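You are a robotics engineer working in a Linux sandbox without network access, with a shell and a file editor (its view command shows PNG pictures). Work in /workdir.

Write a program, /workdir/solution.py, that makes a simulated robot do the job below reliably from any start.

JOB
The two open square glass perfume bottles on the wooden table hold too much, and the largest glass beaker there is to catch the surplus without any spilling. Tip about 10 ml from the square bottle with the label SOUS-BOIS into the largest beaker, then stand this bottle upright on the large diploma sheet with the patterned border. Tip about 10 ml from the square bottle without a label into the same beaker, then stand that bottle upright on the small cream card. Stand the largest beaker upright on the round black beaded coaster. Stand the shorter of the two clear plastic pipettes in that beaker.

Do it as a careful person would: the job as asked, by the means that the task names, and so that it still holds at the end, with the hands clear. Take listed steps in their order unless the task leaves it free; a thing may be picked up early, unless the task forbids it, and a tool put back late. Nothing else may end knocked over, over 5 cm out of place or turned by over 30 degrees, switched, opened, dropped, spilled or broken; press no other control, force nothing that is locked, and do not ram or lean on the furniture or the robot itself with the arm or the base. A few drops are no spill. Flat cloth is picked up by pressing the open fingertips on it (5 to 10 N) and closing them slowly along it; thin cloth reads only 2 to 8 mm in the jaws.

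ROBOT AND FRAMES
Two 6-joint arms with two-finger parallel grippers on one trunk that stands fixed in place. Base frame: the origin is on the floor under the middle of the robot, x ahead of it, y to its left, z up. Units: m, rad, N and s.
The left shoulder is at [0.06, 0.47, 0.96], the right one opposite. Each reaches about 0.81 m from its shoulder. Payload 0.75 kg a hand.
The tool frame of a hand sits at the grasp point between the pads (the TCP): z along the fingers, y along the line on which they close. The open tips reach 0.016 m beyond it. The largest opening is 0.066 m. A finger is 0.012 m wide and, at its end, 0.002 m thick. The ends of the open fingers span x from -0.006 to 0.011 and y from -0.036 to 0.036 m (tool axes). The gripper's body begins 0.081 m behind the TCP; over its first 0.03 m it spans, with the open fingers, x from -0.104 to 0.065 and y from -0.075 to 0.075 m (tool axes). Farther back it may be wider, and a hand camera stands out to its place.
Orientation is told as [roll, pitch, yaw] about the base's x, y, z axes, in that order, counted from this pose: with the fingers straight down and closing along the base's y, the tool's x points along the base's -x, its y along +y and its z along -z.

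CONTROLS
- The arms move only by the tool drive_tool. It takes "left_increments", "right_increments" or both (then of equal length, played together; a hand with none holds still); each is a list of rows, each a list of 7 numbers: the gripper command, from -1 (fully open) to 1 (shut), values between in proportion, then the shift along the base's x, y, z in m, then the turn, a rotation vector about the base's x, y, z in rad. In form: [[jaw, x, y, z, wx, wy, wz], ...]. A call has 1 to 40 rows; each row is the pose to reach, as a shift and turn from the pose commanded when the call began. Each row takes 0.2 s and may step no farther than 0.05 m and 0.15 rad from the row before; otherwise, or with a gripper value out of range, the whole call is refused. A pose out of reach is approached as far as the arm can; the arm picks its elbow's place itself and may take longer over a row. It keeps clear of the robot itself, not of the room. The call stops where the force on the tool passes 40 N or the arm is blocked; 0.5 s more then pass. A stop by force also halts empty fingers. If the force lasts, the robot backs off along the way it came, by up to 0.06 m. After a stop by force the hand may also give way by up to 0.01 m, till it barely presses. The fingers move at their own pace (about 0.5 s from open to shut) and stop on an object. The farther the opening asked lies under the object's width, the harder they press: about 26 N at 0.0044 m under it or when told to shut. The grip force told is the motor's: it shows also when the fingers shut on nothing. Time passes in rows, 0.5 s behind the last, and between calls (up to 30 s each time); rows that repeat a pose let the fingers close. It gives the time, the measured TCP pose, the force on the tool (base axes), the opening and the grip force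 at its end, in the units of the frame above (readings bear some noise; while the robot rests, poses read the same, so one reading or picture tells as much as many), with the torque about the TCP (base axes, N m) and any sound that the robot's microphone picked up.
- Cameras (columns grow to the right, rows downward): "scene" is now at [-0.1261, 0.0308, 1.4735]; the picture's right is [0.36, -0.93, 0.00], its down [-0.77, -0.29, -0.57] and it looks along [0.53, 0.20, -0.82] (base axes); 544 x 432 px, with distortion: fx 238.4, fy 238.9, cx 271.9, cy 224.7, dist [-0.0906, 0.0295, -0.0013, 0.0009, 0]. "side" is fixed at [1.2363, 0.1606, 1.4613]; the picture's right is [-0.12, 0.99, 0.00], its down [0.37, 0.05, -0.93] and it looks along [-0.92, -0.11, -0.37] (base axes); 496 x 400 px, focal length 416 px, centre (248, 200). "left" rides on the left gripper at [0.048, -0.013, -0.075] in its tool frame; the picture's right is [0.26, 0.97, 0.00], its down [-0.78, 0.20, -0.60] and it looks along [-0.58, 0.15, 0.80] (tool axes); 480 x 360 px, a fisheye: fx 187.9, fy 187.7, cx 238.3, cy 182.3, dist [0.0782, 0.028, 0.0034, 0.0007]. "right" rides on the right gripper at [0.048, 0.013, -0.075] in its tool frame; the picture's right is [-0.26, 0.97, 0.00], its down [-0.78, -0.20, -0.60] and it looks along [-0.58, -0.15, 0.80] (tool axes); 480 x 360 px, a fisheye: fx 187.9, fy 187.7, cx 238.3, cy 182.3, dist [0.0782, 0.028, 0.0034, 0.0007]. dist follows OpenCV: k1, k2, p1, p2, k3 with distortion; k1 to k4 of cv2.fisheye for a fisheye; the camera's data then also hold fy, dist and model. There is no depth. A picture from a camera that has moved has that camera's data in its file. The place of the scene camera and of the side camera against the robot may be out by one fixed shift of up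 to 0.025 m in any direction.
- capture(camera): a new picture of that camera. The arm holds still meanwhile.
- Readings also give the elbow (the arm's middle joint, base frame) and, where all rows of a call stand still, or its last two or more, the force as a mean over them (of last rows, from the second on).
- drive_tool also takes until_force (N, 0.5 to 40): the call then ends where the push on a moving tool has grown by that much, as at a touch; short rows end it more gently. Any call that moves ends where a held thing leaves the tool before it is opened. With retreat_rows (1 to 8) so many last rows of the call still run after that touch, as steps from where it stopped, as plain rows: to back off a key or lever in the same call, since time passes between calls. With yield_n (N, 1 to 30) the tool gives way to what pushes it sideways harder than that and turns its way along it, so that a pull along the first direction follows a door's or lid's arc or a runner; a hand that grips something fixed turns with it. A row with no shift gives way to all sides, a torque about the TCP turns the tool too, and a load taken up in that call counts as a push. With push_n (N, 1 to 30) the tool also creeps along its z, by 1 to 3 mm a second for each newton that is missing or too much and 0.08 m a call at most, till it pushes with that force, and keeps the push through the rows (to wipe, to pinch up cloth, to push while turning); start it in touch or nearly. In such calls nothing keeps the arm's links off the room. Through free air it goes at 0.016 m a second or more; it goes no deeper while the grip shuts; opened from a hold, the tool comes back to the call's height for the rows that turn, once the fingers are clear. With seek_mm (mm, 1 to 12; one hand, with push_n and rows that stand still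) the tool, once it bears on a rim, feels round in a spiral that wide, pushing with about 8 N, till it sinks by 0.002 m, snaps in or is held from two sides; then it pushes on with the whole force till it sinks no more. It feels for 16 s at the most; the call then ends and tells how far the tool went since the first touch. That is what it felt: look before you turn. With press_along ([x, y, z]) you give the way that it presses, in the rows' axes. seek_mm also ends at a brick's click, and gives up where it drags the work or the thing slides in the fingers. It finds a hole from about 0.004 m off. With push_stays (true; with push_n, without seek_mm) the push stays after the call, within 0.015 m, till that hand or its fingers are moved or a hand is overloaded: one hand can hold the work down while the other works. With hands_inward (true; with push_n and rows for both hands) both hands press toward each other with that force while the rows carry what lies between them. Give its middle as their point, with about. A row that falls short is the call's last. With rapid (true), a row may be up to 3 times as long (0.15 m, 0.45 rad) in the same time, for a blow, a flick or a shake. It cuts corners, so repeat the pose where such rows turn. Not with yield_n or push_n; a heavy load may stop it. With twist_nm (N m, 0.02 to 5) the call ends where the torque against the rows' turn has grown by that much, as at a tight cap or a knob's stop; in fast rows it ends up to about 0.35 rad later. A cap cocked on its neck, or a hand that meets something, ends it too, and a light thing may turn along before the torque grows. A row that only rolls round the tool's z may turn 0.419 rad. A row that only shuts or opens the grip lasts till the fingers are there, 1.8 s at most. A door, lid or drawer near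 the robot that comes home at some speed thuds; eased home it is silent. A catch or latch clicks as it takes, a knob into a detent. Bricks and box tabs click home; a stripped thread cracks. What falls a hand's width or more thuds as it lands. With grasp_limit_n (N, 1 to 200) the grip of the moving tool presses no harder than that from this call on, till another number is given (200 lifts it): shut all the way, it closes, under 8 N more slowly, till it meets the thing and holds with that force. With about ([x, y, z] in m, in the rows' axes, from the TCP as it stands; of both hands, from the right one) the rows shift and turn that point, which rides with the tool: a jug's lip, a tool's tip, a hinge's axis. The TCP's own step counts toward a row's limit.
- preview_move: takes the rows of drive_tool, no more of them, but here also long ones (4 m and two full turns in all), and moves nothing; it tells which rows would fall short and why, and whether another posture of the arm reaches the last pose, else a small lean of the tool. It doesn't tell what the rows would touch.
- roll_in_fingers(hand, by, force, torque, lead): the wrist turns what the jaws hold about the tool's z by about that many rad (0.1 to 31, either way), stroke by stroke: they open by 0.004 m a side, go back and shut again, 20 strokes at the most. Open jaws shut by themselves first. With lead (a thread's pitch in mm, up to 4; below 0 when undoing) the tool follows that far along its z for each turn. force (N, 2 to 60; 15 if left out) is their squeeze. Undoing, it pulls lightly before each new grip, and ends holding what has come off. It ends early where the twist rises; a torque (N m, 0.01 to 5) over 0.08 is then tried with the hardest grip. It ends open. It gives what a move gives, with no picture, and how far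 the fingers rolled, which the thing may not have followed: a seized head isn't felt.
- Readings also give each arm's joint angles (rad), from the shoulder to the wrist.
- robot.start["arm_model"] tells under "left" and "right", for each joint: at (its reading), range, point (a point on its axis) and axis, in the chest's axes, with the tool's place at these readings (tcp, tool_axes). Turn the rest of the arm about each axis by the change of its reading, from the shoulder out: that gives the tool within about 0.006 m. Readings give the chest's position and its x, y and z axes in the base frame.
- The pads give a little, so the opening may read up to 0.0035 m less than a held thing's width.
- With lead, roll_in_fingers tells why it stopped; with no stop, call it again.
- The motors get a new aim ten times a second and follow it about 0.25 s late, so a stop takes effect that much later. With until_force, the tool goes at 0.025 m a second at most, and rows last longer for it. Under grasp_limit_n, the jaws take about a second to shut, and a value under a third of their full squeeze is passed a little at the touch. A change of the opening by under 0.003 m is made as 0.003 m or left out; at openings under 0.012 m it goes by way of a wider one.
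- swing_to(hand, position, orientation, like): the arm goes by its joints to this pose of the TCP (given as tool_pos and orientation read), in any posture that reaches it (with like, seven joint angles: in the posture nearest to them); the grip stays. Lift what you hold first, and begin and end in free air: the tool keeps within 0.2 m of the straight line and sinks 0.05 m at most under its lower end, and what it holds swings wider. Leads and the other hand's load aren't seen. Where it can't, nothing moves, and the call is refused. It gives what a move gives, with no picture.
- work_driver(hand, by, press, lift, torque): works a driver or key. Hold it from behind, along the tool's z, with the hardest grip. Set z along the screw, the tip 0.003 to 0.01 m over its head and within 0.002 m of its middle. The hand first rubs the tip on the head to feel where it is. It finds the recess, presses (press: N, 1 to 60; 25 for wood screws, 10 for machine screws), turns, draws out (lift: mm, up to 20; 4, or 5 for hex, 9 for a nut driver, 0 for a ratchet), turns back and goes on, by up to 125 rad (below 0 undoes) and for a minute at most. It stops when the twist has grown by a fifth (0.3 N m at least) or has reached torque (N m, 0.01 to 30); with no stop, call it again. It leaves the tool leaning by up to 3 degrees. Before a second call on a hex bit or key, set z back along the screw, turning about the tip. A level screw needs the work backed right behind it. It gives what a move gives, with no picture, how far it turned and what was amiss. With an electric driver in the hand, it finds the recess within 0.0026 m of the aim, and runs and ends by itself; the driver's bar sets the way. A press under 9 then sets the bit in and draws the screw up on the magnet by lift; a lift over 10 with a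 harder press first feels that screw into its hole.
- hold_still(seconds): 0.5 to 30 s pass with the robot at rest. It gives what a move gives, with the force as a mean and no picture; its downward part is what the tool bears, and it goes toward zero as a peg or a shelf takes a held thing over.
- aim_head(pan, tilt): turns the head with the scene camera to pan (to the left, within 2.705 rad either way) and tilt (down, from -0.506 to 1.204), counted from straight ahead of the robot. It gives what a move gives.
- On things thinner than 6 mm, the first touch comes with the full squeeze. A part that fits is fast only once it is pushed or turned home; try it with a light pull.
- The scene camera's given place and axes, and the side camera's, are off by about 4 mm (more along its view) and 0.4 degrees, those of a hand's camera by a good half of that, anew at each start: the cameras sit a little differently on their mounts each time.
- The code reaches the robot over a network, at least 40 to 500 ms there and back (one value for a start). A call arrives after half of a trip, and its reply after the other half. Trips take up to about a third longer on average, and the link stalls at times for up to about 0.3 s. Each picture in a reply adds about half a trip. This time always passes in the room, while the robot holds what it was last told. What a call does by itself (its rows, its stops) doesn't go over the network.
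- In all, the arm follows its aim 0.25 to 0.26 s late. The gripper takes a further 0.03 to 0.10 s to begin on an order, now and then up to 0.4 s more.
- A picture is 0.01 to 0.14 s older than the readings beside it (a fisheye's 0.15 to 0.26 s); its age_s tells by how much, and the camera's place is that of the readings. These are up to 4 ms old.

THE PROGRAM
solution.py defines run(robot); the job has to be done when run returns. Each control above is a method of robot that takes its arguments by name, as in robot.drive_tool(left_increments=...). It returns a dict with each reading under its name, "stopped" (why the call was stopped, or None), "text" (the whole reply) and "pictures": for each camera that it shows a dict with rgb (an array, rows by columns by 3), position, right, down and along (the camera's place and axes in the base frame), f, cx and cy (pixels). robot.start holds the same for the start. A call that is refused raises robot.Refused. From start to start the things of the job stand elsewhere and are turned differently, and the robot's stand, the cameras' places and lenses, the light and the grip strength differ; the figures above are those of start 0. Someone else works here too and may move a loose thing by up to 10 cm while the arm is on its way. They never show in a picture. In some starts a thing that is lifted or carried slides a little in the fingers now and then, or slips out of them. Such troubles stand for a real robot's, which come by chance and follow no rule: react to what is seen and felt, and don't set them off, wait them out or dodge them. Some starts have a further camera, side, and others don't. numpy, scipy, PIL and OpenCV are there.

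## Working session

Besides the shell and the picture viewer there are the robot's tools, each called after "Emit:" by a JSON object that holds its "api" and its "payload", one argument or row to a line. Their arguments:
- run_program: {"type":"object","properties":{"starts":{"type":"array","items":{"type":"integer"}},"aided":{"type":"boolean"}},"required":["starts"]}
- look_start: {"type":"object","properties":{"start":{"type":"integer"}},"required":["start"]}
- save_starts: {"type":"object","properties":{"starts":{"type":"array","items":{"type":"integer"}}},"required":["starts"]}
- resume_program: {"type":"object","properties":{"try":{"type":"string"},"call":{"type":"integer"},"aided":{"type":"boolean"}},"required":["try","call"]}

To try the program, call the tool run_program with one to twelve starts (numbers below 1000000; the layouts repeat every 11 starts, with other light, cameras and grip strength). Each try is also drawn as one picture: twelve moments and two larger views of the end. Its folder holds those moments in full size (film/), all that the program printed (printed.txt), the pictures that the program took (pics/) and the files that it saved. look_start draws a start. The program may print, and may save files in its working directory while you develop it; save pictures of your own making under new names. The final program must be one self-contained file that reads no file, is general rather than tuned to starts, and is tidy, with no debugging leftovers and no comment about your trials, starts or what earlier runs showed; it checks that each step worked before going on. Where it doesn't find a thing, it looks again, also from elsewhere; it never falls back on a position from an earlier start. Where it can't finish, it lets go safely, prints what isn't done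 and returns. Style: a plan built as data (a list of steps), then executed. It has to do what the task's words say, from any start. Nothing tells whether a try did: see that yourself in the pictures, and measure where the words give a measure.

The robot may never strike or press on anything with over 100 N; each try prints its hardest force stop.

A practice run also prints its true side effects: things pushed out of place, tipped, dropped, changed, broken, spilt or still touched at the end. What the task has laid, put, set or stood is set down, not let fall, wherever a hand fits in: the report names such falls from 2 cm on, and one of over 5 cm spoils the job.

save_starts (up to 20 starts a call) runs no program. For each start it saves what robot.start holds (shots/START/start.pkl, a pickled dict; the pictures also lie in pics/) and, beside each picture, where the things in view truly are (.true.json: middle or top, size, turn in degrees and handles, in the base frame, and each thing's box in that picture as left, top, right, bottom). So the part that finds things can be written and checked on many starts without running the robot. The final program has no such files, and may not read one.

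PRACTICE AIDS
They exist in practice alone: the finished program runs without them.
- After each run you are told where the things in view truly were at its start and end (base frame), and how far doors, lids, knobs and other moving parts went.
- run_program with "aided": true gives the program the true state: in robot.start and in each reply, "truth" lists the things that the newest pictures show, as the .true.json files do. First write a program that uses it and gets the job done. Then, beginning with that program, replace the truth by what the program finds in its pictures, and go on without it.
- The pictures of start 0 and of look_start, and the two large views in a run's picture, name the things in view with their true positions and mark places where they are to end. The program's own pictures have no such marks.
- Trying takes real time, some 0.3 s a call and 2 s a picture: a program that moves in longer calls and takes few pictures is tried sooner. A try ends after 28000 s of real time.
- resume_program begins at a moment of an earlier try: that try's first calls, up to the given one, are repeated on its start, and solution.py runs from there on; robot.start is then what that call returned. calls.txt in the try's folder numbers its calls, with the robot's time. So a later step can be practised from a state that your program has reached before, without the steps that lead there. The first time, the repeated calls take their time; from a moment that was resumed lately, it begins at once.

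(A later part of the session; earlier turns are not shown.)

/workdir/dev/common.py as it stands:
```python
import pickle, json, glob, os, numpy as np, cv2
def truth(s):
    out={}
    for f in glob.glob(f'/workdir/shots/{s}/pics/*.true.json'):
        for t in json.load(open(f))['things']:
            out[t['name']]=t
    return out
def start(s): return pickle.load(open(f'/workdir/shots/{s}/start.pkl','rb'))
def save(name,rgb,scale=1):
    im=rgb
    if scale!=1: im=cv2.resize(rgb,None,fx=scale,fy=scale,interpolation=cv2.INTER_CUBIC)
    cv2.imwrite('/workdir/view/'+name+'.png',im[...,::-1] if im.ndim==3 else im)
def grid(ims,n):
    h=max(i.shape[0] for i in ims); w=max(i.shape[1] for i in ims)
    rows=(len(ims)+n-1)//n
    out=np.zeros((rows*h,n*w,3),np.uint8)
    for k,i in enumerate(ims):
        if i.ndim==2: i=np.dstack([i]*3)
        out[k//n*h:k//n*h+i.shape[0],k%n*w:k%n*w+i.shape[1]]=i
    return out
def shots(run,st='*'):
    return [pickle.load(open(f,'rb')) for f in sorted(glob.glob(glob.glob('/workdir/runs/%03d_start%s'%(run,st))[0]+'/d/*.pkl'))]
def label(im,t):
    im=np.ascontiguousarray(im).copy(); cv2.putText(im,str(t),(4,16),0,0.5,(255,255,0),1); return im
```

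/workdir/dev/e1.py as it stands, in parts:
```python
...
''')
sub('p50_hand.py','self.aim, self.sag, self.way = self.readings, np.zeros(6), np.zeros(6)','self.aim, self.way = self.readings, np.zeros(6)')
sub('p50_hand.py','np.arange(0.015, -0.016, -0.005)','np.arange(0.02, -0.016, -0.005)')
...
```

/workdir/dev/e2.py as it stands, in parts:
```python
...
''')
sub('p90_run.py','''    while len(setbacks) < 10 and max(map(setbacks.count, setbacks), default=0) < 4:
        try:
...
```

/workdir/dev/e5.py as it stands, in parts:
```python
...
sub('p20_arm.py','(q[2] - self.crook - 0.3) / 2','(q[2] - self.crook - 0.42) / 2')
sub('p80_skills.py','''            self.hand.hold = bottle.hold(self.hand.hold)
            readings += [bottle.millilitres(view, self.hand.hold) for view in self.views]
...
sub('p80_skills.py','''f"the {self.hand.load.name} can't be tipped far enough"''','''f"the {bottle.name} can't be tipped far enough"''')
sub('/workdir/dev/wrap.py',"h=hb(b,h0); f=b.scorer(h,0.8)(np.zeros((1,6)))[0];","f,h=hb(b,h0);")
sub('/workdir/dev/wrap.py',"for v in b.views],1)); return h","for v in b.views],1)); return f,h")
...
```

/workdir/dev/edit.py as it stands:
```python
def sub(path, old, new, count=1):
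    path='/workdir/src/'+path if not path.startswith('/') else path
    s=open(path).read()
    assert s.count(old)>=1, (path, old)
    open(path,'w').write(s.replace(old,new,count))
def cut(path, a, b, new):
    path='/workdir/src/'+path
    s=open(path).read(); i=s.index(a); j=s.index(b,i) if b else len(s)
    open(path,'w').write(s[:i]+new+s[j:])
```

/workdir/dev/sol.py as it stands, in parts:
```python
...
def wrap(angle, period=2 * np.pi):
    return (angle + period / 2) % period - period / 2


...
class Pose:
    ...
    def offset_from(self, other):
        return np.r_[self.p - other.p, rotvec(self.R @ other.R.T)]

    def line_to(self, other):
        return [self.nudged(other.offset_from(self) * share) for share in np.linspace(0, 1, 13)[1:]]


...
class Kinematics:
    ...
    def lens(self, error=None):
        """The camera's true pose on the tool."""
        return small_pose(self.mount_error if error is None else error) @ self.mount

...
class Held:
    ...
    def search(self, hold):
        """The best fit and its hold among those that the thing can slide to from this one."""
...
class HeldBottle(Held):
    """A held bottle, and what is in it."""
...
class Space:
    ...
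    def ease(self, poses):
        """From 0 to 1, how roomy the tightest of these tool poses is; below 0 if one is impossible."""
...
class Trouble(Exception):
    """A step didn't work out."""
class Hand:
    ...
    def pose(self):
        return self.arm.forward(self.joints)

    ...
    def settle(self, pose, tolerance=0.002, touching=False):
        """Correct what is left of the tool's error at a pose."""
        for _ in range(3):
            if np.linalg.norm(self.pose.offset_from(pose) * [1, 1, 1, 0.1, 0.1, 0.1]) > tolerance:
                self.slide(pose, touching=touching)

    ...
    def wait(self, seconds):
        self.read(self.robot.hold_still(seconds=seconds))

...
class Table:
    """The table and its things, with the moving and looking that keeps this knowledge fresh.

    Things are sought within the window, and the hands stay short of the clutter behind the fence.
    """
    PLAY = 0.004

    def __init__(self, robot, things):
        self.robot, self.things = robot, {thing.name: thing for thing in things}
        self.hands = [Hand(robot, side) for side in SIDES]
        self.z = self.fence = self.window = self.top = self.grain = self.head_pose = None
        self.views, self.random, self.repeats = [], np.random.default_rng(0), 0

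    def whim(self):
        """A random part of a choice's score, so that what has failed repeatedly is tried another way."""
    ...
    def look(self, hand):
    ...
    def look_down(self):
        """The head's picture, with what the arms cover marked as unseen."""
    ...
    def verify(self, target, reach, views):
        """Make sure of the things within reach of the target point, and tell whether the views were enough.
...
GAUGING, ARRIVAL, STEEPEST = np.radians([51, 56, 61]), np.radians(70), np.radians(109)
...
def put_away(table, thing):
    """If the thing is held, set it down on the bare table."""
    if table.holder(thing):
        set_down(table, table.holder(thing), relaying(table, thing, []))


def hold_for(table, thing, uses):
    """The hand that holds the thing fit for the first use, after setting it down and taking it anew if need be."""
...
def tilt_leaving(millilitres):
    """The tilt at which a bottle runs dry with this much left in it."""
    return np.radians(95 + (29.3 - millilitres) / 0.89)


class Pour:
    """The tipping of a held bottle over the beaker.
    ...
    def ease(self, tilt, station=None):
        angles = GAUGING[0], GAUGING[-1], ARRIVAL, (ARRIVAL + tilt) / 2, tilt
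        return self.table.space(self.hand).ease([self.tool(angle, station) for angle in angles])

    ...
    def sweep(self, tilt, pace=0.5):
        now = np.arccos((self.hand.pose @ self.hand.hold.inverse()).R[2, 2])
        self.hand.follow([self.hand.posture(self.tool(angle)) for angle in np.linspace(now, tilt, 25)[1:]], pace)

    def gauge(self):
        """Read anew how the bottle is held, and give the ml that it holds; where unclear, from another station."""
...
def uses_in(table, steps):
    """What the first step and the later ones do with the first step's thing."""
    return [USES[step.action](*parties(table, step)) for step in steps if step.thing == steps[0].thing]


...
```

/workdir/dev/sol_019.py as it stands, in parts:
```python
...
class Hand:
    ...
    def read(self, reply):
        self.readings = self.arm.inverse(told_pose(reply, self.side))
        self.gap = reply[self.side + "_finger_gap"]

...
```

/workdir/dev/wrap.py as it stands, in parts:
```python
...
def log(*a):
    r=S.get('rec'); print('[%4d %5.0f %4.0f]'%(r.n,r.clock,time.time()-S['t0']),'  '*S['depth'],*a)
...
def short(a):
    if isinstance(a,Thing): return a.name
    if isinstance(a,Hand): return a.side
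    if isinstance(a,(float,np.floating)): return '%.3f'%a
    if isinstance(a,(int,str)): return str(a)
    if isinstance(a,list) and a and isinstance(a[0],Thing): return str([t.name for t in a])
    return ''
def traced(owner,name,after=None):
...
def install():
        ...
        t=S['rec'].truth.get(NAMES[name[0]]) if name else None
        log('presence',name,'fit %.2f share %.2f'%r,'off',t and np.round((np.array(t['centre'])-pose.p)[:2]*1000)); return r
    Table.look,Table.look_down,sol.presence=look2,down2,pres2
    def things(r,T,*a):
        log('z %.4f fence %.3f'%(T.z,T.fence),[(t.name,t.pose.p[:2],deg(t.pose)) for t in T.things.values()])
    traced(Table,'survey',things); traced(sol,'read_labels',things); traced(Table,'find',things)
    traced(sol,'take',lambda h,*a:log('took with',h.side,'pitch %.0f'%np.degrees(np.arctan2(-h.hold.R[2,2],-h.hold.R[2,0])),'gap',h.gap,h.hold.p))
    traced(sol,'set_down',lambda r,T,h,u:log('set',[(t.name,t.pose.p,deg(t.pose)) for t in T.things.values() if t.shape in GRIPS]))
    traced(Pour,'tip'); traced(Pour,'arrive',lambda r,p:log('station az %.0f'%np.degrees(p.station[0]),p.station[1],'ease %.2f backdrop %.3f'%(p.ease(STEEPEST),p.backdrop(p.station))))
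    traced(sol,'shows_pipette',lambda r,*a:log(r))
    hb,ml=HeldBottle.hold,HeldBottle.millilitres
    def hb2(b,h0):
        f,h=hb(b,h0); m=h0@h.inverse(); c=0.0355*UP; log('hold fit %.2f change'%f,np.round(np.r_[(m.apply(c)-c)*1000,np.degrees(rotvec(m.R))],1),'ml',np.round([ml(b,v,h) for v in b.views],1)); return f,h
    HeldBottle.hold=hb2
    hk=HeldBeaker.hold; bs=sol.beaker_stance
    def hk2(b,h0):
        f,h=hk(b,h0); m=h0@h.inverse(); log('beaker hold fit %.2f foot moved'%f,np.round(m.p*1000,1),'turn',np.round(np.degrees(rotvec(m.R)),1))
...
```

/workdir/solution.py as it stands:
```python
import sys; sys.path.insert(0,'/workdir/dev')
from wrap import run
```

```bash
cd /workdir/dev; sed -n 1330,1780p sol.py
```

```text
    return Use([([tipped(beaker, azimuth, tilt) for tilt in np.linspace(ARRIVAL, STEEPEST, 3)], 0)
                for azimuth in AZIMUTHS], lets_go=False)


def best_path(table, hand, thing, hold, use):
    """The score of the best path for this hold and that path, or None if there is no possible one."""
    under = [other for other in table.things.values()
             if other is thing or any(other.inset(path[-1].p) > 0 for path, _ in use.paths[:1])]
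    loaded = Space(table, hand, np.mean(thing.grip.width), thing, hold, under if use.lets_go else ())
    opened = Space(table, hand, thing.grip.opening, touching=[thing])
    best = None
    for path, liking in use.paths:
        liking += table.whim()
        if best and best[0] >= 1 + liking:
            continue
        tools = [pose @ hold for pose in path]
        ease = loaded.ease(tools)
        if ease > 0 and use.lets_go:
            ease = min(ease, opened.ease([tools[-1], tools[-1].backed(thing.grip.back)]))
        if ease > 0 and (not best or ease + liking > best[0]):
            best = ease + liking, path
    return best


def grasps(space, thing, pose, hold):
    """The ways to take the thing at this pose with this hold: their ease, and its pose turned to suit."""
    for turn in np.arange(0, 6, thing.shape.period):
        turned = Pose(pose.p, pose.R @ about_z(turn))
        tool = turned @ hold
        ease = space.ease([tool.backed(thing.grip.back), tool, tool.shifted(LIFT * UP)])
        if ease > 0:
            yield ease, turned


def worth(table, hand, thing, hold, uses):
    """How well a hold serves these uses in their order, up to the first that it can't."""
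    total = 0
    for use in uses:
        found = best_path(table, hand, thing, hold, use)
        if not found:
            break
        total += 2 + found[0]
    return total


def bare_places(table, thing):
    """Places with the table under and round the thing, and no other thing close by."""
    radius, places = np.abs(thing.shape.outline).max(), table.grain.grid[::16, ::16].astype(float)
    free = (table.inland(places) > radius + 0.018) & (places[..., 0] + radius < table.fence - 0.05)
    for other in set(table.things.values()) - {thing}:
        free &= other.inset(places) < -radius - min(other.shape.height, 0.01)
    return places[free]


def relaying(table, thing, uses):
    """Down on the bare table, where a hand can take the thing anew with a hold that serves the uses."""
    spaces = {hand: Space(table, hand, thing.grip.opening, touching=[thing]) for hand in table.hands}
    wanted = [(worth(table, hand, thing, hold, uses), liking, spaces[hand], hold)
              for hand in table.hands for hold, liking in thing.grip.holds]
    wanted = sorted((entry for entry in wanted if entry[0] > 0 or not uses), key=lambda entry: -sum(entry[:2]))[:12]
    paths = []
    for place, turn in itertools.product(bare_places(table, thing), AZIMUTHS[::2]):
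        pose = standing(place, table.z, turn)
        score = next((value + liking + ease for value, liking, space, hold in wanted
                      for ease, _ in grasps(space, thing, pose, hold)), None)
        if score:
            paths.append((descent(pose), score))
    return Use(sorted(paths, key=lambda path: -path[1]))


def pouring_ease(table, bottle, beaker):
    use = tipping_into(beaker)
    return max(worth(table, hand, bottle, hold, [use]) for hand in table.hands for hold, _ in bottle.grip.holds[1::2])


def within_reach(table, beaker, bottle):
    """The beaker down on the bare table, where the bottle can be tipped into it."""
    paths = []
    for place in bare_places(table, beaker):
        ease = pouring_ease(table, bottle, replace(beaker, pose=standing(place, table.z, 0)))
        paths += [(descent(standing(place, table.z, turn)), 3 * ease) for turn in AZIMUTHS[::2] if ease > 0]
    return Use(paths)


# ---------------------------------------------------------------- skills

def read_labels(table, labelled, plain):
    """Give each of the two bottles the right one of their places, by the label that one of them bears."""
    faces = [(bottle, side) for bottle in (labelled, plain) for side in (1, -1)]

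    def middle(bottle, side):
        return bottle.pose.apply([0, side * 0.017, 0.029])

    def clarity(eye, bottle, side):
        sight = eye - middle(bottle, side)
        return side * bottle.pose.R[:, 1] @ sight / (sight @ sight)

    def likeness(face):
        return max([label_likeness(view, face[0].pose, face[1]) for view in table.views
                    if clarity(view.pose.p, *face) > 1.3], default=0)

    for slopes in (0.7, 0.9, 1.1, 2.15, 2.45), (1.0, 1.2, 2.0, 2.2):
        for face in sorted(faces, key=likeness, reverse=True):
            if likeness(max(faces, key=likeness)) > 0.65:
                break
            options = [(hand, pose) for hand in table.hands
                       for pose in table.viewpoints(hand, middle(*face), (0.18, 0.22, 0.26), slopes)]
            if options:
                hand, pose = max(options, key=lambda option: clarity((option[1] @ option[0].arm.mount).p, *face))
                table.go(hand, pose)
                table.views.append(table.look(hand))
    best = max(faces, key=likeness)
    if likeness(best) < 0.5:
        table.find(labelled)
        table.find(plain)
        raise Trouble("neither bottle shows a label")
    if best[0] is plain:
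        labelled.pose, plain.pose = plain.pose, labelled.pose


def take(table, thing, uses):
    """Pick the thing up with the hand and the hold that serve the uses best."""
    options = []
    for hand in table.hands:
        space = Space(table, hand, thing.grip.opening, touching=[thing])
        for hold, liking in thing.grip.holds:
            for ease, pose in grasps(space, thing, thing.pose, hold):
                score = ease + liking + worth(table, hand, thing, hold, uses) + table.whim()
                options.append((score, hand, hold, pose))
    if not options:
        raise Trouble(f"no hand can take the {thing.name}")
    _, hand, hold, pose = max(options, key=lambda option: option[0])
    tool = pose @ hold
    before = tool.backed(thing.grip.back)
    table.inspect(hand, thing.pose.p + thing.shape.level * UP, before)
    hand.grip(thing.grip.opening)
    table.go(hand, before)
    hand.settle(before)
    hand.slide(tool)
    hand.settle(tool, 0.0025, touching=True)
    error = tool.inverse() @ hand.pose
    hand.grip(0, thing.grip.force)
    if not hand.feels(thing):
        raise Trouble(f"the fingers have missed the {thing.name}")
    hand.load, hand.hold = thing, hold @ small_pose(np.r_[error.p, rotvec(error.R)] * [1, 0, 1, 0, 1, 0])
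    hand.slide(tool.shifted(LIFT * UP))
    return hand


def bring(table, hand, pose):
    """Carry the held thing to a pose over its place, and make sure of that place.

    A short and level way is made straight and low. On any other, the place is inspected beforehand.
    """
    tool, place, space = pose @ hand.hold, np.r_[pose.p[:2], table.z + 0.02], table.space(hand)
    line = hand.pose.line_to(tool)
    if (np.linalg.norm((tool.p - hand.pose.p) * [1, 1, 5]) < 0.25 and space.ease(line) > 0.3
            and max(map(space.hazard, line)) < 0.5):
        hand.slide(tool, 0.35)
        if not table.verify(place, 0, [table.look(hand), table.look_down()]):
            raise Trouble(f"the place for the {hand.load.name} had to be looked for")
    else:
        table.inspect(hand, place, tool)
        table.go(hand, tool)


def set_down(table, hand, use):
    """Lower the held thing till it is borne, let it go and draw back."""
    thing = hand.load
    found = best_path(table, hand, thing, hand.hold, use)
    if not found:
        raise Trouble(f"there is no place for the {thing.name}")
    above, rest = found[1]
    bring(table, hand, above)
    if thing.shape is BEAKER:
        view, lens = table.look(hand), hand.arm.lens()
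        fit, hold = HeldBeaker([view], lens).hold(hand.hold)
        if fit > 0.12:
            hand.hold = hold @ lens @ view.pose.inverse() @ hand.pose
    hand.settle(above @ hand.hold, 0.003)
    goal = rest @ hand.hold
    hand.lower(goal)
    thing.pose = rest.shifted((hand.pose.p - goal.p) * [1, 1, 0])
    hand.load = None
    hand.grip(thing.grip.opening)
    hand.slide(goal.backed(thing.grip.back))


def put_away(table, thing):
    """If the thing is held, set it down on the bare table."""
    if table.holder(thing):
        set_down(table, table.holder(thing), relaying(table, thing, []))


def hold_for(table, thing, uses):
    """The hand that holds the thing fit for the first use, after setting it down and taking it anew if need be."""
    for _ in range(3):
        hand = table.holder(thing) or take(table, thing, uses)
        if best_path(table, hand, thing, hand.hold, uses[0]):
            return hand
        set_down(table, hand, relaying(table, thing, uses))
    raise Trouble(f"the {thing.name} can't be held as the step needs")


def tilt_leaving(millilitres):
    """The tilt at which a bottle runs dry with this much left in it."""
    return np.radians(95 + (29.3 - millilitres) / 0.89)


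class Pour:
    """The tipping of a held bottle over the beaker.

    The bottle is gauged at a station beside the beaker, from which the camera sees the beaker too.
    A station pairs the way that the bottle tips with its offset from the beaker.
    """
    OFFSETS = [(0.07, 0.07, 0.01), (0.07, -0.07, 0.01), (0.11, 0.05, 0.01), (0.11, -0.05, 0.01), (0.13, 0, 0.01)]

    def __init__(self, table, hand, beaker):
        self.table, self.hand, self.beaker, self.station, self.views = table, hand, beaker, None, []
        self.unused = [(azimuth, about_z(azimuth) @ offset) for azimuth in AZIMUTHS for offset in self.OFFSETS]

    def tool(self, tilt, station=None):
        azimuth, offset = station or self.station
        share = np.clip((ARRIVAL - tilt) / (ARRIVAL - GAUGING[-1]), 0, 1)
        return tipped(self.beaker, azimuth, tilt).shifted(share * offset) @ self.hand.hold

    def ease(self, tilt, station=None):
        angles = GAUGING[0], GAUGING[-1], ARRIVAL, (ARRIVAL + tilt) / 2, tilt
        return self.table.space(self.hand).ease([self.tool(angle, station) for angle in angles])

    def backdrop(self, station):
        """How wide the bare wood is that the camera sees behind the bottle's floor."""
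        tool = self.tool(GAUGING[1], station)
        eye, floor = (tool @ self.hand.arm.lens()).p, (tool @ self.hand.hold.inverse()).p
        point = eye + (floor - eye) * (eye[2] - self.table.z) / (eye[2] - floor[2])
        return min(0.035, self.table.inland(point),
                   *(-thing.inset(point) for thing in self.table.things.values() if thing.shape.looks == "dark"))

    def arrive(self):
        """Go to the best station that is apart from those used so far."""
        eases = [(self.ease(STEEPEST, station), station) for station in self.unused]
        options = [(ease + 25 * self.backdrop(station) + self.table.whim(), station)
                   for ease, station in eases if ease > 0]
        if not options:
            raise Trouble(f"there is no place to gauge the {self.hand.load.name}")
        _, self.station = max(options, key=lambda option: option[0])
        self.unused = [other for other in self.unused if np.linalg.norm(other[1] - self.station[1]) > 0.035]
        self.table.go(self.hand, self.tool(GAUGING[0]))

    def sweep(self, tilt, pace=0.5):
        now = np.arccos((self.hand.pose @ self.hand.hold.inverse()).R[2, 2])
        self.hand.follow([self.hand.posture(self.tool(angle)) for angle in np.linspace(now, tilt, 25)[1:]], pace)

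    def gauge(self):
        """Read anew how the bottle is held, and give the ml that it holds; where unclear, from another station."""
        readings = []
        for tries, needed in enumerate((3, 3, 2)):
            if tries or not self.station:
                self.arrive()
            self.views = []
            for tilt in GAUGING:
                self.sweep(tilt)
                self.views.append(self.table.look(self.hand))
            bottle = HeldBottle(self.views, self.hand.arm.lens())
            fit, hold = bottle.hold(self.hand.hold)
            if fit > 0.33:
                self.hand.hold = hold
                readings += [bottle.millilitres(view, hold) for view in self.views]
            agreeing = max(([b for b in readings if abs(a - b) < 1.6] for a in readings), key=len, default=[])
            if len(agreeing) >= needed:
                return np.mean(agreeing)
        raise Trouble(f"the level in the {self.hand.load.name} can't be seen")

    def tip(self, tilt):
        """With the beaker seen in its place, tilt the bottle this far, let it run dry there and right it."""
        bottle = self.hand.load
        if self.hand.hold.p[2] > 0.05 or abs(self.hand.hold.p[0]) > 0.018:
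            put_away(self.table, bottle)
            raise Trouble(f"the {bottle.name} has slid too far in the fingers")
        if not self.table.verify(self.beaker.pose.p, 0, self.views + [self.table.look_down()]):
            raise Trouble("the beaker had to be looked for")
        if self.ease(tilt) < -0.1:
            raise Trouble(f"the {bottle.name} can't be tipped far enough")
        self.sweep(ARRIVAL)
        try:
            self.sweep(tilt, 0.3)
            self.hand.wait(3)
        finally:
            self.sweep(ARRIVAL, 0.6)
        self.sweep(GAUGING[0])

    def dose(self, millilitres):
        """Pour till the bottle holds this much less than at first, topping up what is short."""
        bottle, left, bias = self.hand.load, self.gauge(), 0
        bottle.filled = bottle.filled or left
        wanted = bottle.filled - millilitres
        for _ in range(4):
            if left < wanted + 1.5:
                return
            hold = self.hand.hold
            self.tip(min(tilt_leaving(wanted + bias), STEEPEST))
            left = self.gauge()
            if np.linalg.norm(self.hand.hold.p - hold.p) < 0.003:
                bias -= 0.7 * min(left - wanted, 4)
        if left > wanted + 2.5:
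            raise Trouble(f"too little has come out of the {bottle.name}")


# ---------------------------------------------------------------- the job

@dataclass(frozen=True)
class Step:
    action: str
    thing: str = "table"
    target: str = ""
    millilitres: float = 0


THINGS = {"diploma": DIPLOMA, "card": CARD, "coaster": COASTER, "long pipette": LONG_PIPETTE,
          "short pipette": SHORT_PIPETTE, "beaker": BEAKER, "labelled bottle": BOTTLE, "plain bottle": BOTTLE}

PLAN = [
    Step("survey"),
    Step("tell apart", "labelled bottle", "plain bottle"),
    Step("pour", "labelled bottle", "beaker", millilitres=10),
    Step("stand", "labelled bottle", "diploma"),
    Step("pour", "plain bottle", "beaker", millilitres=10),
    Step("stand", "plain bottle", "card"),
    Step("stand", "beaker", "coaster"),
    Step("insert", "short pipette", "beaker"),
]

USES = {"pour": lambda thing, target: tipping_into(target), "stand": standing_on,
        "insert": lambda thing, target: leaning_in(target)}


def parties(table, step):
    return table.things[step.thing], table.things[step.target]


def uses_in(table, steps):
    """What the first step and the later ones do with the first step's thing."""
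    return [USES[step.action](*parties(table, step)) for step in steps if step.thing == steps[0].thing]


def survey(table, steps):
    table.survey()


def tell_apart(table, steps):
    read_labels(table, *parties(table, steps[0]))


def pour(table, steps):
    bottle, beaker = parties(table, steps[0])
    if not pouring_ease(table, bottle, beaker):
        put_away(table, bottle)
        use = within_reach(table, beaker, bottle)
        set_down(table, hold_for(table, beaker, [use]), use)
    Pour(table, hold_for(table, bottle, uses_in(table, steps)), beaker).dose(steps[0].millilitres)


def stand(table, steps):
    thing, support = parties(table, steps[0])
    centred = support.inset(thing.pose.p) > min(support.shape.block()[1] - 0.012, 0.045)
    if table.holder(thing) or not (centred and thing.upright):
        uses = uses_in(table, steps)
        set_down(table, hold_for(table, thing, uses), uses[0])
    hand, top = table.nearest(thing.pose.p), thing.pose.p + thing.shape.level * UP
    views = table.inspect(hand, top, hand.pose)
    if thing.shape is BEAKER:
        seen = replace(thing, pose=beaker_stance(views[:1] + table.tour(hand, [top], [0.2], 3), thing.pose))
        if not seen.upright:
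            thing.pose = seen.pose
            raise Trouble(f"the {thing.name} leans")


def insert(table, steps):
    pipette, beaker = parties(table, steps[0])
    uses, mouth = uses_in(table, steps), beaker.pose.p + 0.12 * UP
    if table.holder(pipette) or beaker.inset(pipette.pose.p) < -0.01:
        set_down(table, hold_for(table, pipette, uses), uses[0])
    elif pipette.upright:
        pipette.pose = uses[0].paths[0][0][-1]
    hand = table.nearest(mouth)
    if not (shows_pipette(table.inspect(hand, mouth, hand.pose)[0], beaker.pose)
            or any(shows_pipette(view, beaker.pose) for view in table.tour(hand, [mouth], [0.22], 3))):
        pipette.pose = standing(beaker.pose.p, table.z, 0)
        table.find(pipette)
        raise Trouble(f"the {pipette.name} isn't in the beaker")


ACTIONS = {"survey": survey, "tell apart": tell_apart, "pour": pour, "stand": stand, "insert": insert}


def recover(table):
    """After trouble: note what has left the fingers, and take the hands away from what they are close to."""
    for hand in table.hands:
        hand.wait(0.5)
        if hand.load and not hand.feels(hand.load):
            hand.load.pose = standing((hand.pose @ hand.hold.inverse()).p, table.z, bearing(hand.load.pose.R[:, 0]))
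            hand.load = None
        if not hand.load and hand.opening == 0:
            hand.grip(0.052)
        away = hand.pose.shifted(LIFT * UP) if hand.load else hand.pose.backed(0.055)
        if table.z and table.space(hand).margin(hand.joints) < 0.012 and hand.arm.inverse(away) is not None:
            hand.slide(away)


def attempt(table, action, *arguments):
    """Do the action, anew after each setback unless they mount up, and tell whether it has worked."""
    setbacks = []
    while len(setbacks) < 12:
        table.repeats = max(map(setbacks.count, setbacks), default=1) - 1
        if table.repeats > 4:
            break
        try:
            if setbacks:
                recover(table)
            action(table, *arguments)
            return True
        except (Trouble, table.robot.Refused) as trouble:
            setbacks.append(str(trouble).splitlines()[0])
            print(f"Setback: {setbacks[-1]}.")
    return False


def withdraw(table):
    """Put down whatever is still held, and take the hands away."""
    for thing in table.things.values():
        put_away(table, thing)
    for hand in table.hands:
        table.park(hand)


def run(robot):
    table = Table(robot, [Thing(name, shape) for name, shape in THINGS.items()])
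    steps = list(PLAN)
    while steps and attempt(table, ACTIONS[steps[0].action], steps):
        steps.pop(0)
    attempt(table, withdraw)
    for step in steps:
        print("Not done:", step.action, step.thing, "->", step.target)
```

```bash
cd /workdir; cat dev/summ.sh; ls runs | tail -30; grep -h "hold fit" runs/01[789]_*/log.txt | grep -v beaker | python3 -c "
import sys,re
import numpy as np
for l in sys.stdin:
    m=re.search(r'fit ([\d.]+) change \[(.*?)\]',l); v=np.array(m.group(2).split(),float)
    if np.abs(v[:3]).max()>3 or np.abs(v[3:]).max()>2.5: print(m.group(1),v)
" | head -70
```

```text
cd /workdir/runs; for d in $(ls -d $1_start* | sort -t t -k3 -n); do echo "== ${d#*start}: $(grep GAUGE $d/log.txt | awk '{printf "%s/%s ",$(NF-4),$NF}') | $(grep 'took with' $d/log.txt | sed -E 's/.*with (.).* pitch ([-0-9]+).*/\1\2/' | tr '\n' ' ')"; grep 'hold fit' $d/log.txt | sed -E 's/.*hold fit//; s/[][]/ /g' | awk '{if($3*$3+$5*$5>16||$1<0.42) print "   slid/fit",$1,$3,$5,$7}';  grep -E 'Error|STOPPED|Not done|  find|^Setback|INJECT' $d/log.txt | sed -E 's/ +/ /g' | cut -c1-110; done
017_start42
017_start43
017_start46
017_start52
017_start53
017_start54
018_start31
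018_start55
018_start56
018_start57
018_start58
018_start59
018_start60
018_start61
018_start62
018_start63
018_start64
018_start65
019_start64
019_start66
019_start67
019_start68
019_start69
019_start71
019_start72
019_start74
019_start75
019_start76
019_start86
019_start87
0.56 [-1.2  1.1 -5.   0.3 -0.1  0.4]
0.50 [ 3.1  0.  -1.3 -0.1  4.7  0.2]
0.58 [-1.2  0.7 -4.5 -0.2 -0.7  0.8]
0.56 [ 4.4 -0.2 -2.5  0.2  1.5  0. ]
0.63 [ -1.3   0.4 -27.5  -0.   -0.4  -0.2]
0.56 [ 5.9  0.4 -5.8 -0.2  3.   0.2]
0.62 [ -0.6   0.7 -33.    0.2   2.6  -0.2]
0.52 [ 9.   0.1 -4.6  0.3  2.2  0.1]
0.51 [ 4.   0.1 -3.1  0.1  0.   0.6]
0.50 [ 3.4  0.5 -0.1  0.2  4.8 -0.1]
0.56 [ 4.1 -0.3 -1.4  0.2  5.5 -0. ]
0.59 [  0.6   1.6 -10.7  -0.1  -3.5   0.2]
0.51 [ 5.  -0.5  1.7  0.4  0.3 -0.1]
0.47 [ 2.4 -0.2  0.4 -0.1  4.5 -0.6]
0.52 [  3.8  -0.6 -29.7   0.5  -0.1  -0.1]
0.63 [ 4.   0.1 -1.9  0.2 -2.  -0.1]
0.56 [ 0.3  0.9 -4.6 -0.2  1.7  0.6]
0.54 [-3.3  1.1  3.5  0.2 -0.3  0.1]
0.55 [ 2.6  0.1 -1.3 -0.1  3.8  0.5]
0.53 [ 1.2  0.3 -0.8 -0.2  3.3  0.6]
0.59 [-0.   0.4 -4.1  0.2  1.8 -0.3]
0.52 [ 3.1 -0.1  0.2  0.2  0.1  0. ]
0.63 [  5.3   0.4 -33.2  -0.6   1.3  -0.3]
0.61 [  2.2   0.6 -27.4   0.2   0.5  -0.2]
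0.53 [ 2.5  0.1 -0.   0.   4.   0.3]
0.48 [ 1.2  0.8 -4.2  0.2  2.2 -0.2]
```

```bash
cd /workdir; grep -E "GAUGE|hold fit|reached|tip " runs/019_start68/log.txt runs/019_start87/log.txt | grep -v beaker | cut -c1-170; cat dev/t_h11.py; cat dev/edit.py; cat dev/t_s1.py
```

```text
runs/019_start68/log.txt:[  63   209  591]    hold fit 0.51 change [ 5.  -0.5  1.7  0.4  0.3 -0.1] ml [31.8 31.9 32.1]
runs/019_start68/log.txt:[  63   209  591]    GAUGE 31.9 labelled bottle poured 0.0
runs/019_start68/log.txt:[  63   209  591]    tip 1.803
runs/019_start68/log.txt:[  67   225  695]      reached 103.0
runs/019_start68/log.txt:[  75   239  758]    hold fit 0.47 change [ 2.4 -0.2  0.4 -0.1  4.5 -0.6] ml [18.8 19.4 19.6]
runs/019_start68/log.txt:[  75   239  758]    GAUGE 19.2 labelled bottle poured 12.7
runs/019_start68/log.txt:[ 109   317  974]    hold fit 0.52 change [  3.8  -0.6 -29.7   0.5  -0.1  -0.1] ml [37.2 36.5 36.2]
runs/019_start68/log.txt:[ 109   317  974]    GAUGE 36.6 plain bottle poured 0.0
runs/019_start68/log.txt:[ 109   317  974]    tip 1.710
runs/019_start68/log.txt:[ 144   400 1228]    hold fit 0.51 change [ 0.2 -0.6  1.8  0.2 -0.2  0. ] ml [35.9 36.4 36. ]
runs/019_start68/log.txt:[ 144   400 1228]    GAUGE 36.1 plain bottle poured 0.6
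runs/019_start68/log.txt:[ 144   400 1228]    tip 1.710
runs/019_start68/log.txt:[ 148   414 1362]      reached 97.6
runs/019_start68/log.txt:[ 156   427 1441]    hold fit 0.55 change [-0.   0.   0.1 -0.  -0.2  0.1] ml [25.3 25.1 25.1]
runs/019_start68/log.txt:[ 156   427 1441]    GAUGE 25.2 plain bottle poured 11.4
runs/019_start87/log.txt:[  59   198  688]    hold fit 0.51 change [ 0.9  0.9  1.6 -0.2  0.1  0.5] ml [32.1 31.8 31.8]
runs/019_start87/log.txt:[  59   198  688]    GAUGE 31.9 labelled bottle poured 0.0
runs/019_start87/log.txt:[  59   198  688]    tip 1.803
runs/019_start87/log.txt:[ 100   291 1039]    hold fit 0.44 change [0.3 0.7 1.5 0.  0.1 0.4] ml [32.2 32.3 31.8]
runs/019_start87/log.txt:[ 100   291 1039]    GAUGE 32.1 labelled bottle poured -0.2
runs/019_start87/log.txt:[ 100   291 1039]    tip 1.803
runs/019_start87/log.txt:[ 104   304 1163]      reached 100.1
runs/019_start87/log.txt:[ 112   316 1268]    hold fit 0.48 change [-0.1  0.1  0.   0.1  0.1 -0. ] ml [23.3 23.7 23.6]
runs/019_start87/log.txt:[ 112   316 1268]    GAUGE 23.5 labelled bottle poured 8.4
runs/019_start87/log.txt:[ 112   316 1268]    tip 1.825
runs/019_start87/log.txt:[ 116   330 1373]      reached 101.0
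runs/019_start87/log.txt:[ 124   341 1456]    hold fit 0.53 change [ 2.5  0.1 -0.   0.   4.   0.3] ml [19.  18.8 18.8]
runs/019_start87/log.txt:[ 124   341 1456]    GAUGE 18.8 labelled bottle poured 13.1
runs/019_start87/log.txt:[ 160   438 2037]    hold fit 0.48 change [ 1.2  0.8 -4.2  0.2  2.2 -0.2] ml [42.4 42.2 33.9]
runs/019_start87/log.txt:[ 167   447 2173]    hold fit 0.51 change [-0.  -0.   0.2  0.   0.2  0. ] ml [42.1  8.3  3.9]
runs/019_start87/log.txt:[ 167   447 2173]    GAUGE 42.2 plain bottle poured 0.0
runs/019_start87/log.txt:[ 167   447 2173]    tip 1.600
runs/019_start87/log.txt:[ 171   460 2380]      reached 90.0
runs/019_start87/log.txt:[ 179   471 2468]    hold fit 0.50 change [ 0.   0.  -0.1 -0.   0.   0.1] ml [34.1 34.4 33.9]
runs/019_start87/log.txt:[ 179   471 2468]    GAUGE 34.1 plain bottle poured 8.1
runs/019_start87/log.txt:[ 179   471 2468]    tip 1.626
runs/019_start87/log.txt:[ 183   483 2556]      reached 91.2
runs/019_start87/log.txt:[ 191   494 2649]    hold fit 0.51 change [ 0.1  0.1 -0.2 -0.1  0.   0.2] ml [34.1 33.8 33.3]
runs/019_start87/log.txt:[ 191   494 2649]    GAUGE 33.8 plain bottle poured 8.5
runs/019_start87/log.txt:[ 191   494 2649]    tip 1.647
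runs/019_start87/log.txt:[ 195   507 2734]      reached 92.6
runs/019_start87/log.txt:[ 203   518 2819]    hold fit 0.50 change [ 0.1  0.  -0.1 -0.1  0.   0.1] ml [32.8 32.8 32.6]
runs/019_start87/log.txt:[ 203   518 2819]    GAUGE 32.8 plain bottle poured 9.5
import sol,pickle,glob,sys,re,numpy as np
from sol import *
from t_b2 import mkview
np.set_printoptions(precision=1,suppress=True,linewidth=200)
rng=np.random.default_rng(0); A=[];B=[]
for r in sorted(glob.glob('/workdir/runs/019_start*')):
    ds=[pickle.load(open(f,'rb')) for f in sorted(glob.glob(r+'/v/*.pkl'))]
    prev=None
    for d in ds:
        if d.get('load') and 'bottle' in d['load'] and d['tag']=='inspect':
            v=mkview(d); b=HeldBottle([v],d['lens']); out=[]
            for step in (np.zeros(6),np.r_[-0.0025,0,0,0,-0.07,0]):
                h0=b.moved(d['hold'],step); near=b.polish(h0,b.NEAR,np.full(6,0.004)); far=b.search(near[1]); m=h0@far[1].inverse(); c=0.035*UP
                out.append('near %.2f far %.2f'%(near[0],far[0])+str(np.r_[(m.apply(c)-c)[::2]*1000,np.degrees(rotvec(m.R))[1]]))
            print(r[18:],*out)
def sub(path, old, new, count=1):
    path='/workdir/src/'+path if not path.startswith('/') else path
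    s=open(path).read()
    assert s.count(old)>=1, (path, old)
    open(path,'w').write(s.replace(old,new,count))
def cut(path, a, b, new):
    path='/workdir/src/'+path
    s=open(path).read(); i=s.index(a); j=s.index(b,i) if b else len(s)
    open(path,'w').write(s[:i]+new+s[j:])
import sol,pickle,glob,sys
from common import *
def L(r,n): return pickle.load(open('/workdir/runs/%s/v/%03d.pkl'%(r,n),'rb'))
if __name__=='__main__':
    ims=[]
    for a in sys.argv[2:]:
        r,ns=a.split(':')
        for n in ns.split(','):
            n=int(n)
            if n<0: n+=len(glob.glob('/workdir/runs/%s/v/*'%r))
            ims.append(label(L(r,n)['rgb'],'%s %d'%(r,n)))
    save(sys.argv[1],grid(ims,3))
```

```bash
cd /workdir; cp solution.py dev/stub.py; cp dev/sol_019.py solution.py; python -c "import ast;ast.parse(open('solution.py').read())"
```

```text
(no output)
```

Emit:
{"api": "run_program", "payload": {
  "starts": [100,101]
}}

```text
start 100: the program ran to its end; ended at 592 s after 234 calls; force stops 0; side effects: none; picture: runs/020_start100/film.png
truly, at the start (base frame, m): Sous-Bois perfume bottle middle [0.289, 0.018, 0.975], turned -41.0 degrees; large glass beaker middle [0.377, -0.2, 0.988], turned -90.0 degrees; diploma card middle [0.357, 0.212, 0.94], turned -178.0 degrees; unlabelled perfume bottle middle [0.354, 0.098, 0.975], turned 157.0 degrees; scent test card middle [0.47, -0.09, 0.94], turned -90.0 degrees; beaded black coaster middle [0.35, -0.1, 0.951], turned -90.0 degrees; short plastic pipette middle [0.392, -0.249, 0.945], turned -90.0 degrees; perfume bottle cap middle [0.3, 0.35, 0.952], turned -90.0 degrees; long plastic pipette middle [0.475, 0.296, 0.947], turned -177.0 degrees; small glass funnel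 middle [0.556, 0.167, 0.985], turned -90.0 degrees
truly, at the end (base frame, m): Sous-Bois perfume bottle middle [0.358, 0.211, 0.976], turned 152.0 degrees; large glass beaker middle [0.351, -0.1, 0.995], turned -91.0 degrees; diploma card middle [0.356, 0.211, 0.94], turned -178.0 degrees; unlabelled perfume bottle middle [0.47, -0.088, 0.976], turned 76.0 degrees; scent test card middle [0.47, -0.09, 0.94], turned -90.0 degrees; beaded black coaster middle [0.35, -0.1, 0.951], turned -90.0 degrees; short plastic pipette middle [0.361, -0.093, 1.018], turned 139.0 degrees; perfume bottle cap middle [0.3, 0.35, 0.952], turned -90.0 degrees; long plastic pipette middle [0.475, 0.296, 0.947], turned -177.0 degrees

start 101: the program ran to its end; ended at 502 s after 203 calls; force stops 0; side effects: none; picture: runs/020_start101/film.png
truly, at the start (base frame, m): Sous-Bois perfume bottle middle [0.365, -0.097, 0.975], turned 96.0 degrees; large glass beaker middle [0.477, -0.35, 0.988], turned -90.0 degrees; diploma card middle [0.457, 0.062, 0.94], turned -178.0 degrees; unlabelled perfume bottle middle [0.465, -0.135, 0.975], turned -114.0 degrees; scent test card middle [0.57, -0.24, 0.94], turned -90.0 degrees; beaded black coaster middle [0.45, -0.25, 0.951], turned -90.0 degrees; short plastic pipette middle [0.492, -0.399, 0.945], turned -90.0 degrees; perfume bottle cap middle [0.4, 0.2, 0.952], turned -90.0 degrees; long plastic pipette middle [0.575, 0.146, 0.947], turned -177.0 degrees
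truly, at the end (base frame, m): Sous-Bois perfume bottle middle [0.413, 0.046, 0.976], turned 76.0 degrees; large glass beaker middle [0.45, -0.249, 0.995], turned -98.0 degrees; diploma card middle [0.457, 0.062, 0.94], turned -178.0 degrees; unlabelled perfume bottle middle [0.569, -0.239, 0.976], turned 151.0 degrees; scent test card middle [0.57, -0.24, 0.94], turned -90.0 degrees; beaded black coaster middle [0.45, -0.25, 0.951], turned -90.0 degrees; short plastic pipette middle [0.462, -0.252, 1.018], turned 94.0 degrees; perfume bottle cap middle [0.4, 0.2, 0.952], turned -90.0 degrees; long plastic pipette middle [0.575, 0.146, 0.947], turned -177.0 degrees
Setback: the labelled bottle isn't where it was.
```

View /workdir/runs/020_start101/film.png

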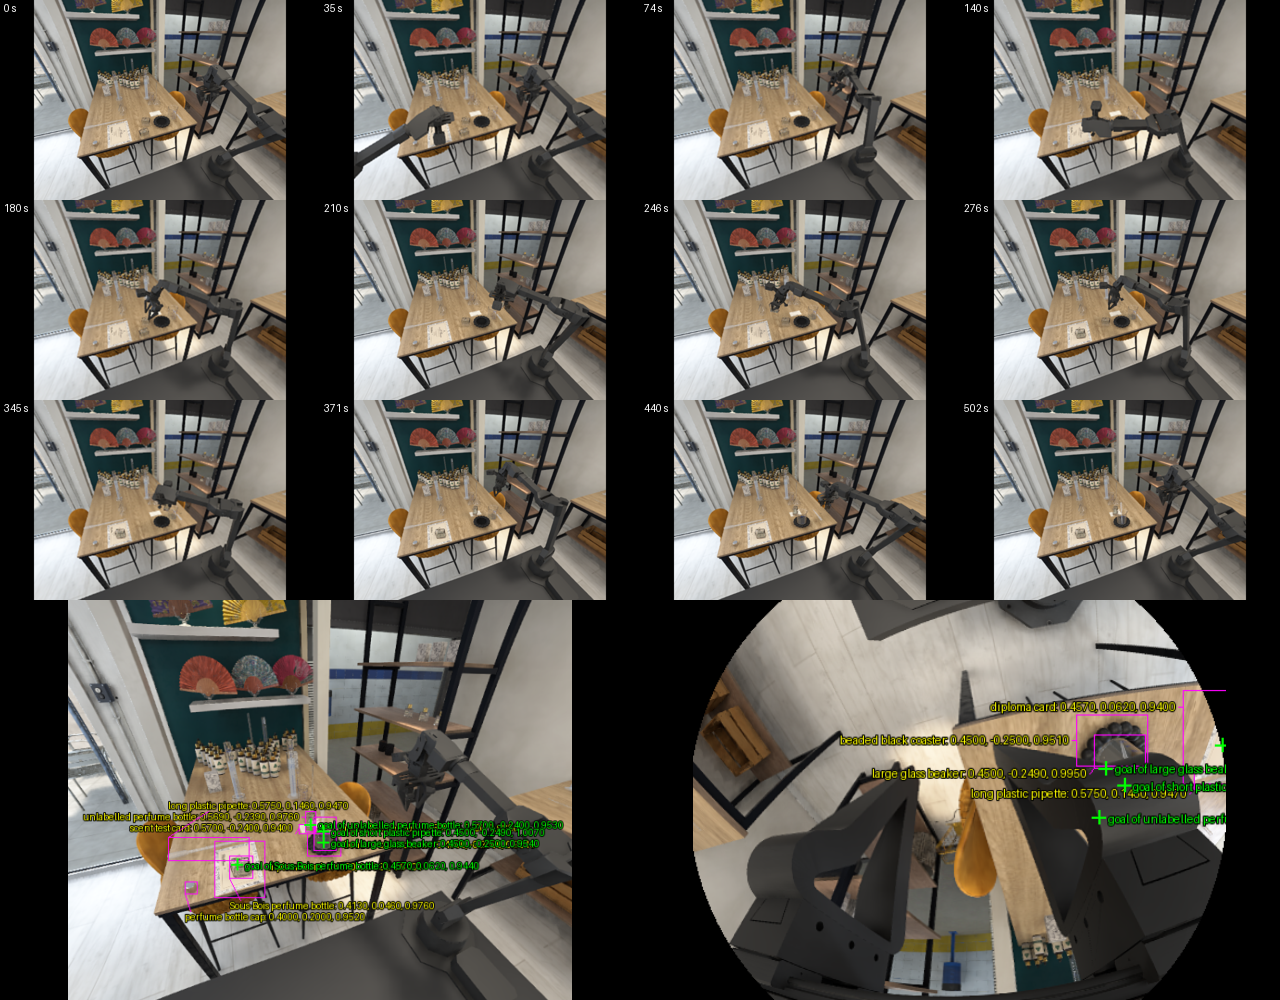

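```bash
cd /workdir; ls runs/020_start101 runs/020_start101/pics | head -30; cat runs/020_start101/printed.txt; sed -n 1,12p runs/020_start101/calls.txt | cut -c1-200
```

```text
runs/020_start101:
calls.txt
film
film.png
pics
printed.txt
solution.py

runs/020_start101/pics:
000_left.json
000_left.png
000_right.json
000_right.png
000_scene.json
000_scene.png
000_side.json
000_side.png
003_left.json
003_left.png
005_left.json
005_left.png
007_left.json
007_left.png
010_left.json
010_left.png
012_left.json
012_left.png
015_left.json
015_left.png
018_left.json
Setback: the labelled bottle isn't where it was.
1 12.2 s drive_tool
2 12.3 s capture
3 14.2 s drive_tool
4 14.2 s capture
5 16.7 s drive_tool
6 16.8 s capture
7 22.9 s drive_tool
8 23.0 s capture
9 25.5 s drive_tool
10 25.6 s capture
11 28.8 s drive_tool
12 28.9 s capture
```

```bash
cd /workdir/dev; cp -r ../src ../src_020; python - <<'E'
from edit import *
sub('p10_geom.py','''    def line_to(self, other):''','''    def distance(self, other):
        """How far off the other frame is, with its turn counted on a lever of 0.1 m."""
        return np.linalg.norm(self.offset_from(other) * [1, 1, 1, 0.1, 0.1, 0.1])

    def line_to(self, other):''')
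sub('p50_hand.py','''np.linalg.norm(self.pose.offset_from(pose) * [1, 1, 1, 0.1, 0.1, 0.1]) > tolerance''','''self.pose.distance(pose) > tolerance''')
cut('p80_skills.py','    def tip(self, tilt):',None,'''    def slid(self):
        """Whether a new picture shows the bottle lying otherwise in the fingers than believed."""
        _, hold = HeldBottle([self.table.look(self.hand)], self.hand.arm.lens()).hold(self.hand.hold)
        return hold.distance(self.hand.hold) > self.PLAY

    def tip(self, tilt, wary):
        """With the beaker seen in its place, tilt the bottle this far, let it run dry there and right it.

        If wary, the last of the tilt is left out where the bottle has slid on the way. Tells whether all was made.
        """
        bottle = self.hand.load
        if self.hand.hold.p[2] > 0.05 or abs(self.hand.hold.p[0]) > 0.018:
            put_away(self.table, bottle)
            raise Trouble(f"the {bottle.name} has slid too far in the fingers")
        if not self.table.verify(self.beaker.pose.p, 0, self.views + [self.table.look_down()]):
            raise Trouble("the beaker had to be looked for")
        if self.ease(tilt) < -0.1:
            raise Trouble(f"the {bottle.name} can't be tipped far enough")
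        self.sweep(ARRIVAL)
        try:
            self.sweep(tilt - 0.12, 0.3)
            whole = not (wary and self.slid())
            if whole:
                self.sweep(tilt, 0.3)
                self.hand.wait(3)
        finally:
            self.sweep(ARRIVAL, 0.6)
        self.sweep(GAUGING[0])
        return whole

    def dose(self, millilitres):
        """Pour till the bottle holds this much less than at first, topping up what is short. Gives the ml poured."""
        bottle, left, bias, wary = self.hand.load, self.gauge(), 0, True
        bottle.filled = bottle.filled or left
        wanted = bottle.filled - millilitres
        for _ in range(5):
            if left < wanted + 1.5:
                break
            hold = self.hand.hold
            whole = self.tip(min(tilt_leaving(wanted + bias), STEEPEST), wary)
            left = self.gauge()
            steady = self.hand.hold.distance(hold) < self.PLAY
            wary = whole or not steady
            if whole and steady:
                bias -= 0.7 * min(left - wanted, 4)
        if left > wanted + 2.5:
            raise Trouble(f"too little has come out of the {bottle.name}")
        return bottle.filled - left


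''')
sub('p80_skills.py','''    OFFSETS = [(0.07''','''    PLAY = 0.004
    OFFSETS = [(0.07''')
sub('p90_run.py','''    Pour(table, hold_for(table, bottle, uses_in(table, steps)), beaker).dose(steps[0].millilitres)
''','''    poured = Pour(table, hold_for(table, bottle, uses_in(table, steps)), beaker).dose(steps[0].millilitres)
    print(f"Poured {poured:.1f} ml from the {bottle.name}.")
''')
sub('/workdir/dev/wrap.py','''    traced(Pour,'tip');''','''    traced(Pour,'slid',lambda r,*a:log('SLID',r)); traced(Pour,'tip');''')
E
python build.py; git diff --no-index --stat sol_019.py sol.py; tail -3 ../src/p80_skills.py | cat -A | cut -c1-60; head -3 ../src/p90_run.py; python -m pyflakes sol.py 2>&1 | head; awk 'length>120' sol.py; cp stub.py ../solution.py; nproc; uptime
```

```text
        return bottle.filled - left$
$
$


# ---------------------------------------------------------------- the job
python3.13: No module named pyflakes
    ink = sum(shade * (np.abs(up - middle) < height / 2) * (np.abs(along) < length / 2) for middle, height, length, shade
2
 20:59:51 up 12:28,  0 users,  load average: 0.00, 0.00, 0.00bash: git: command not found
```

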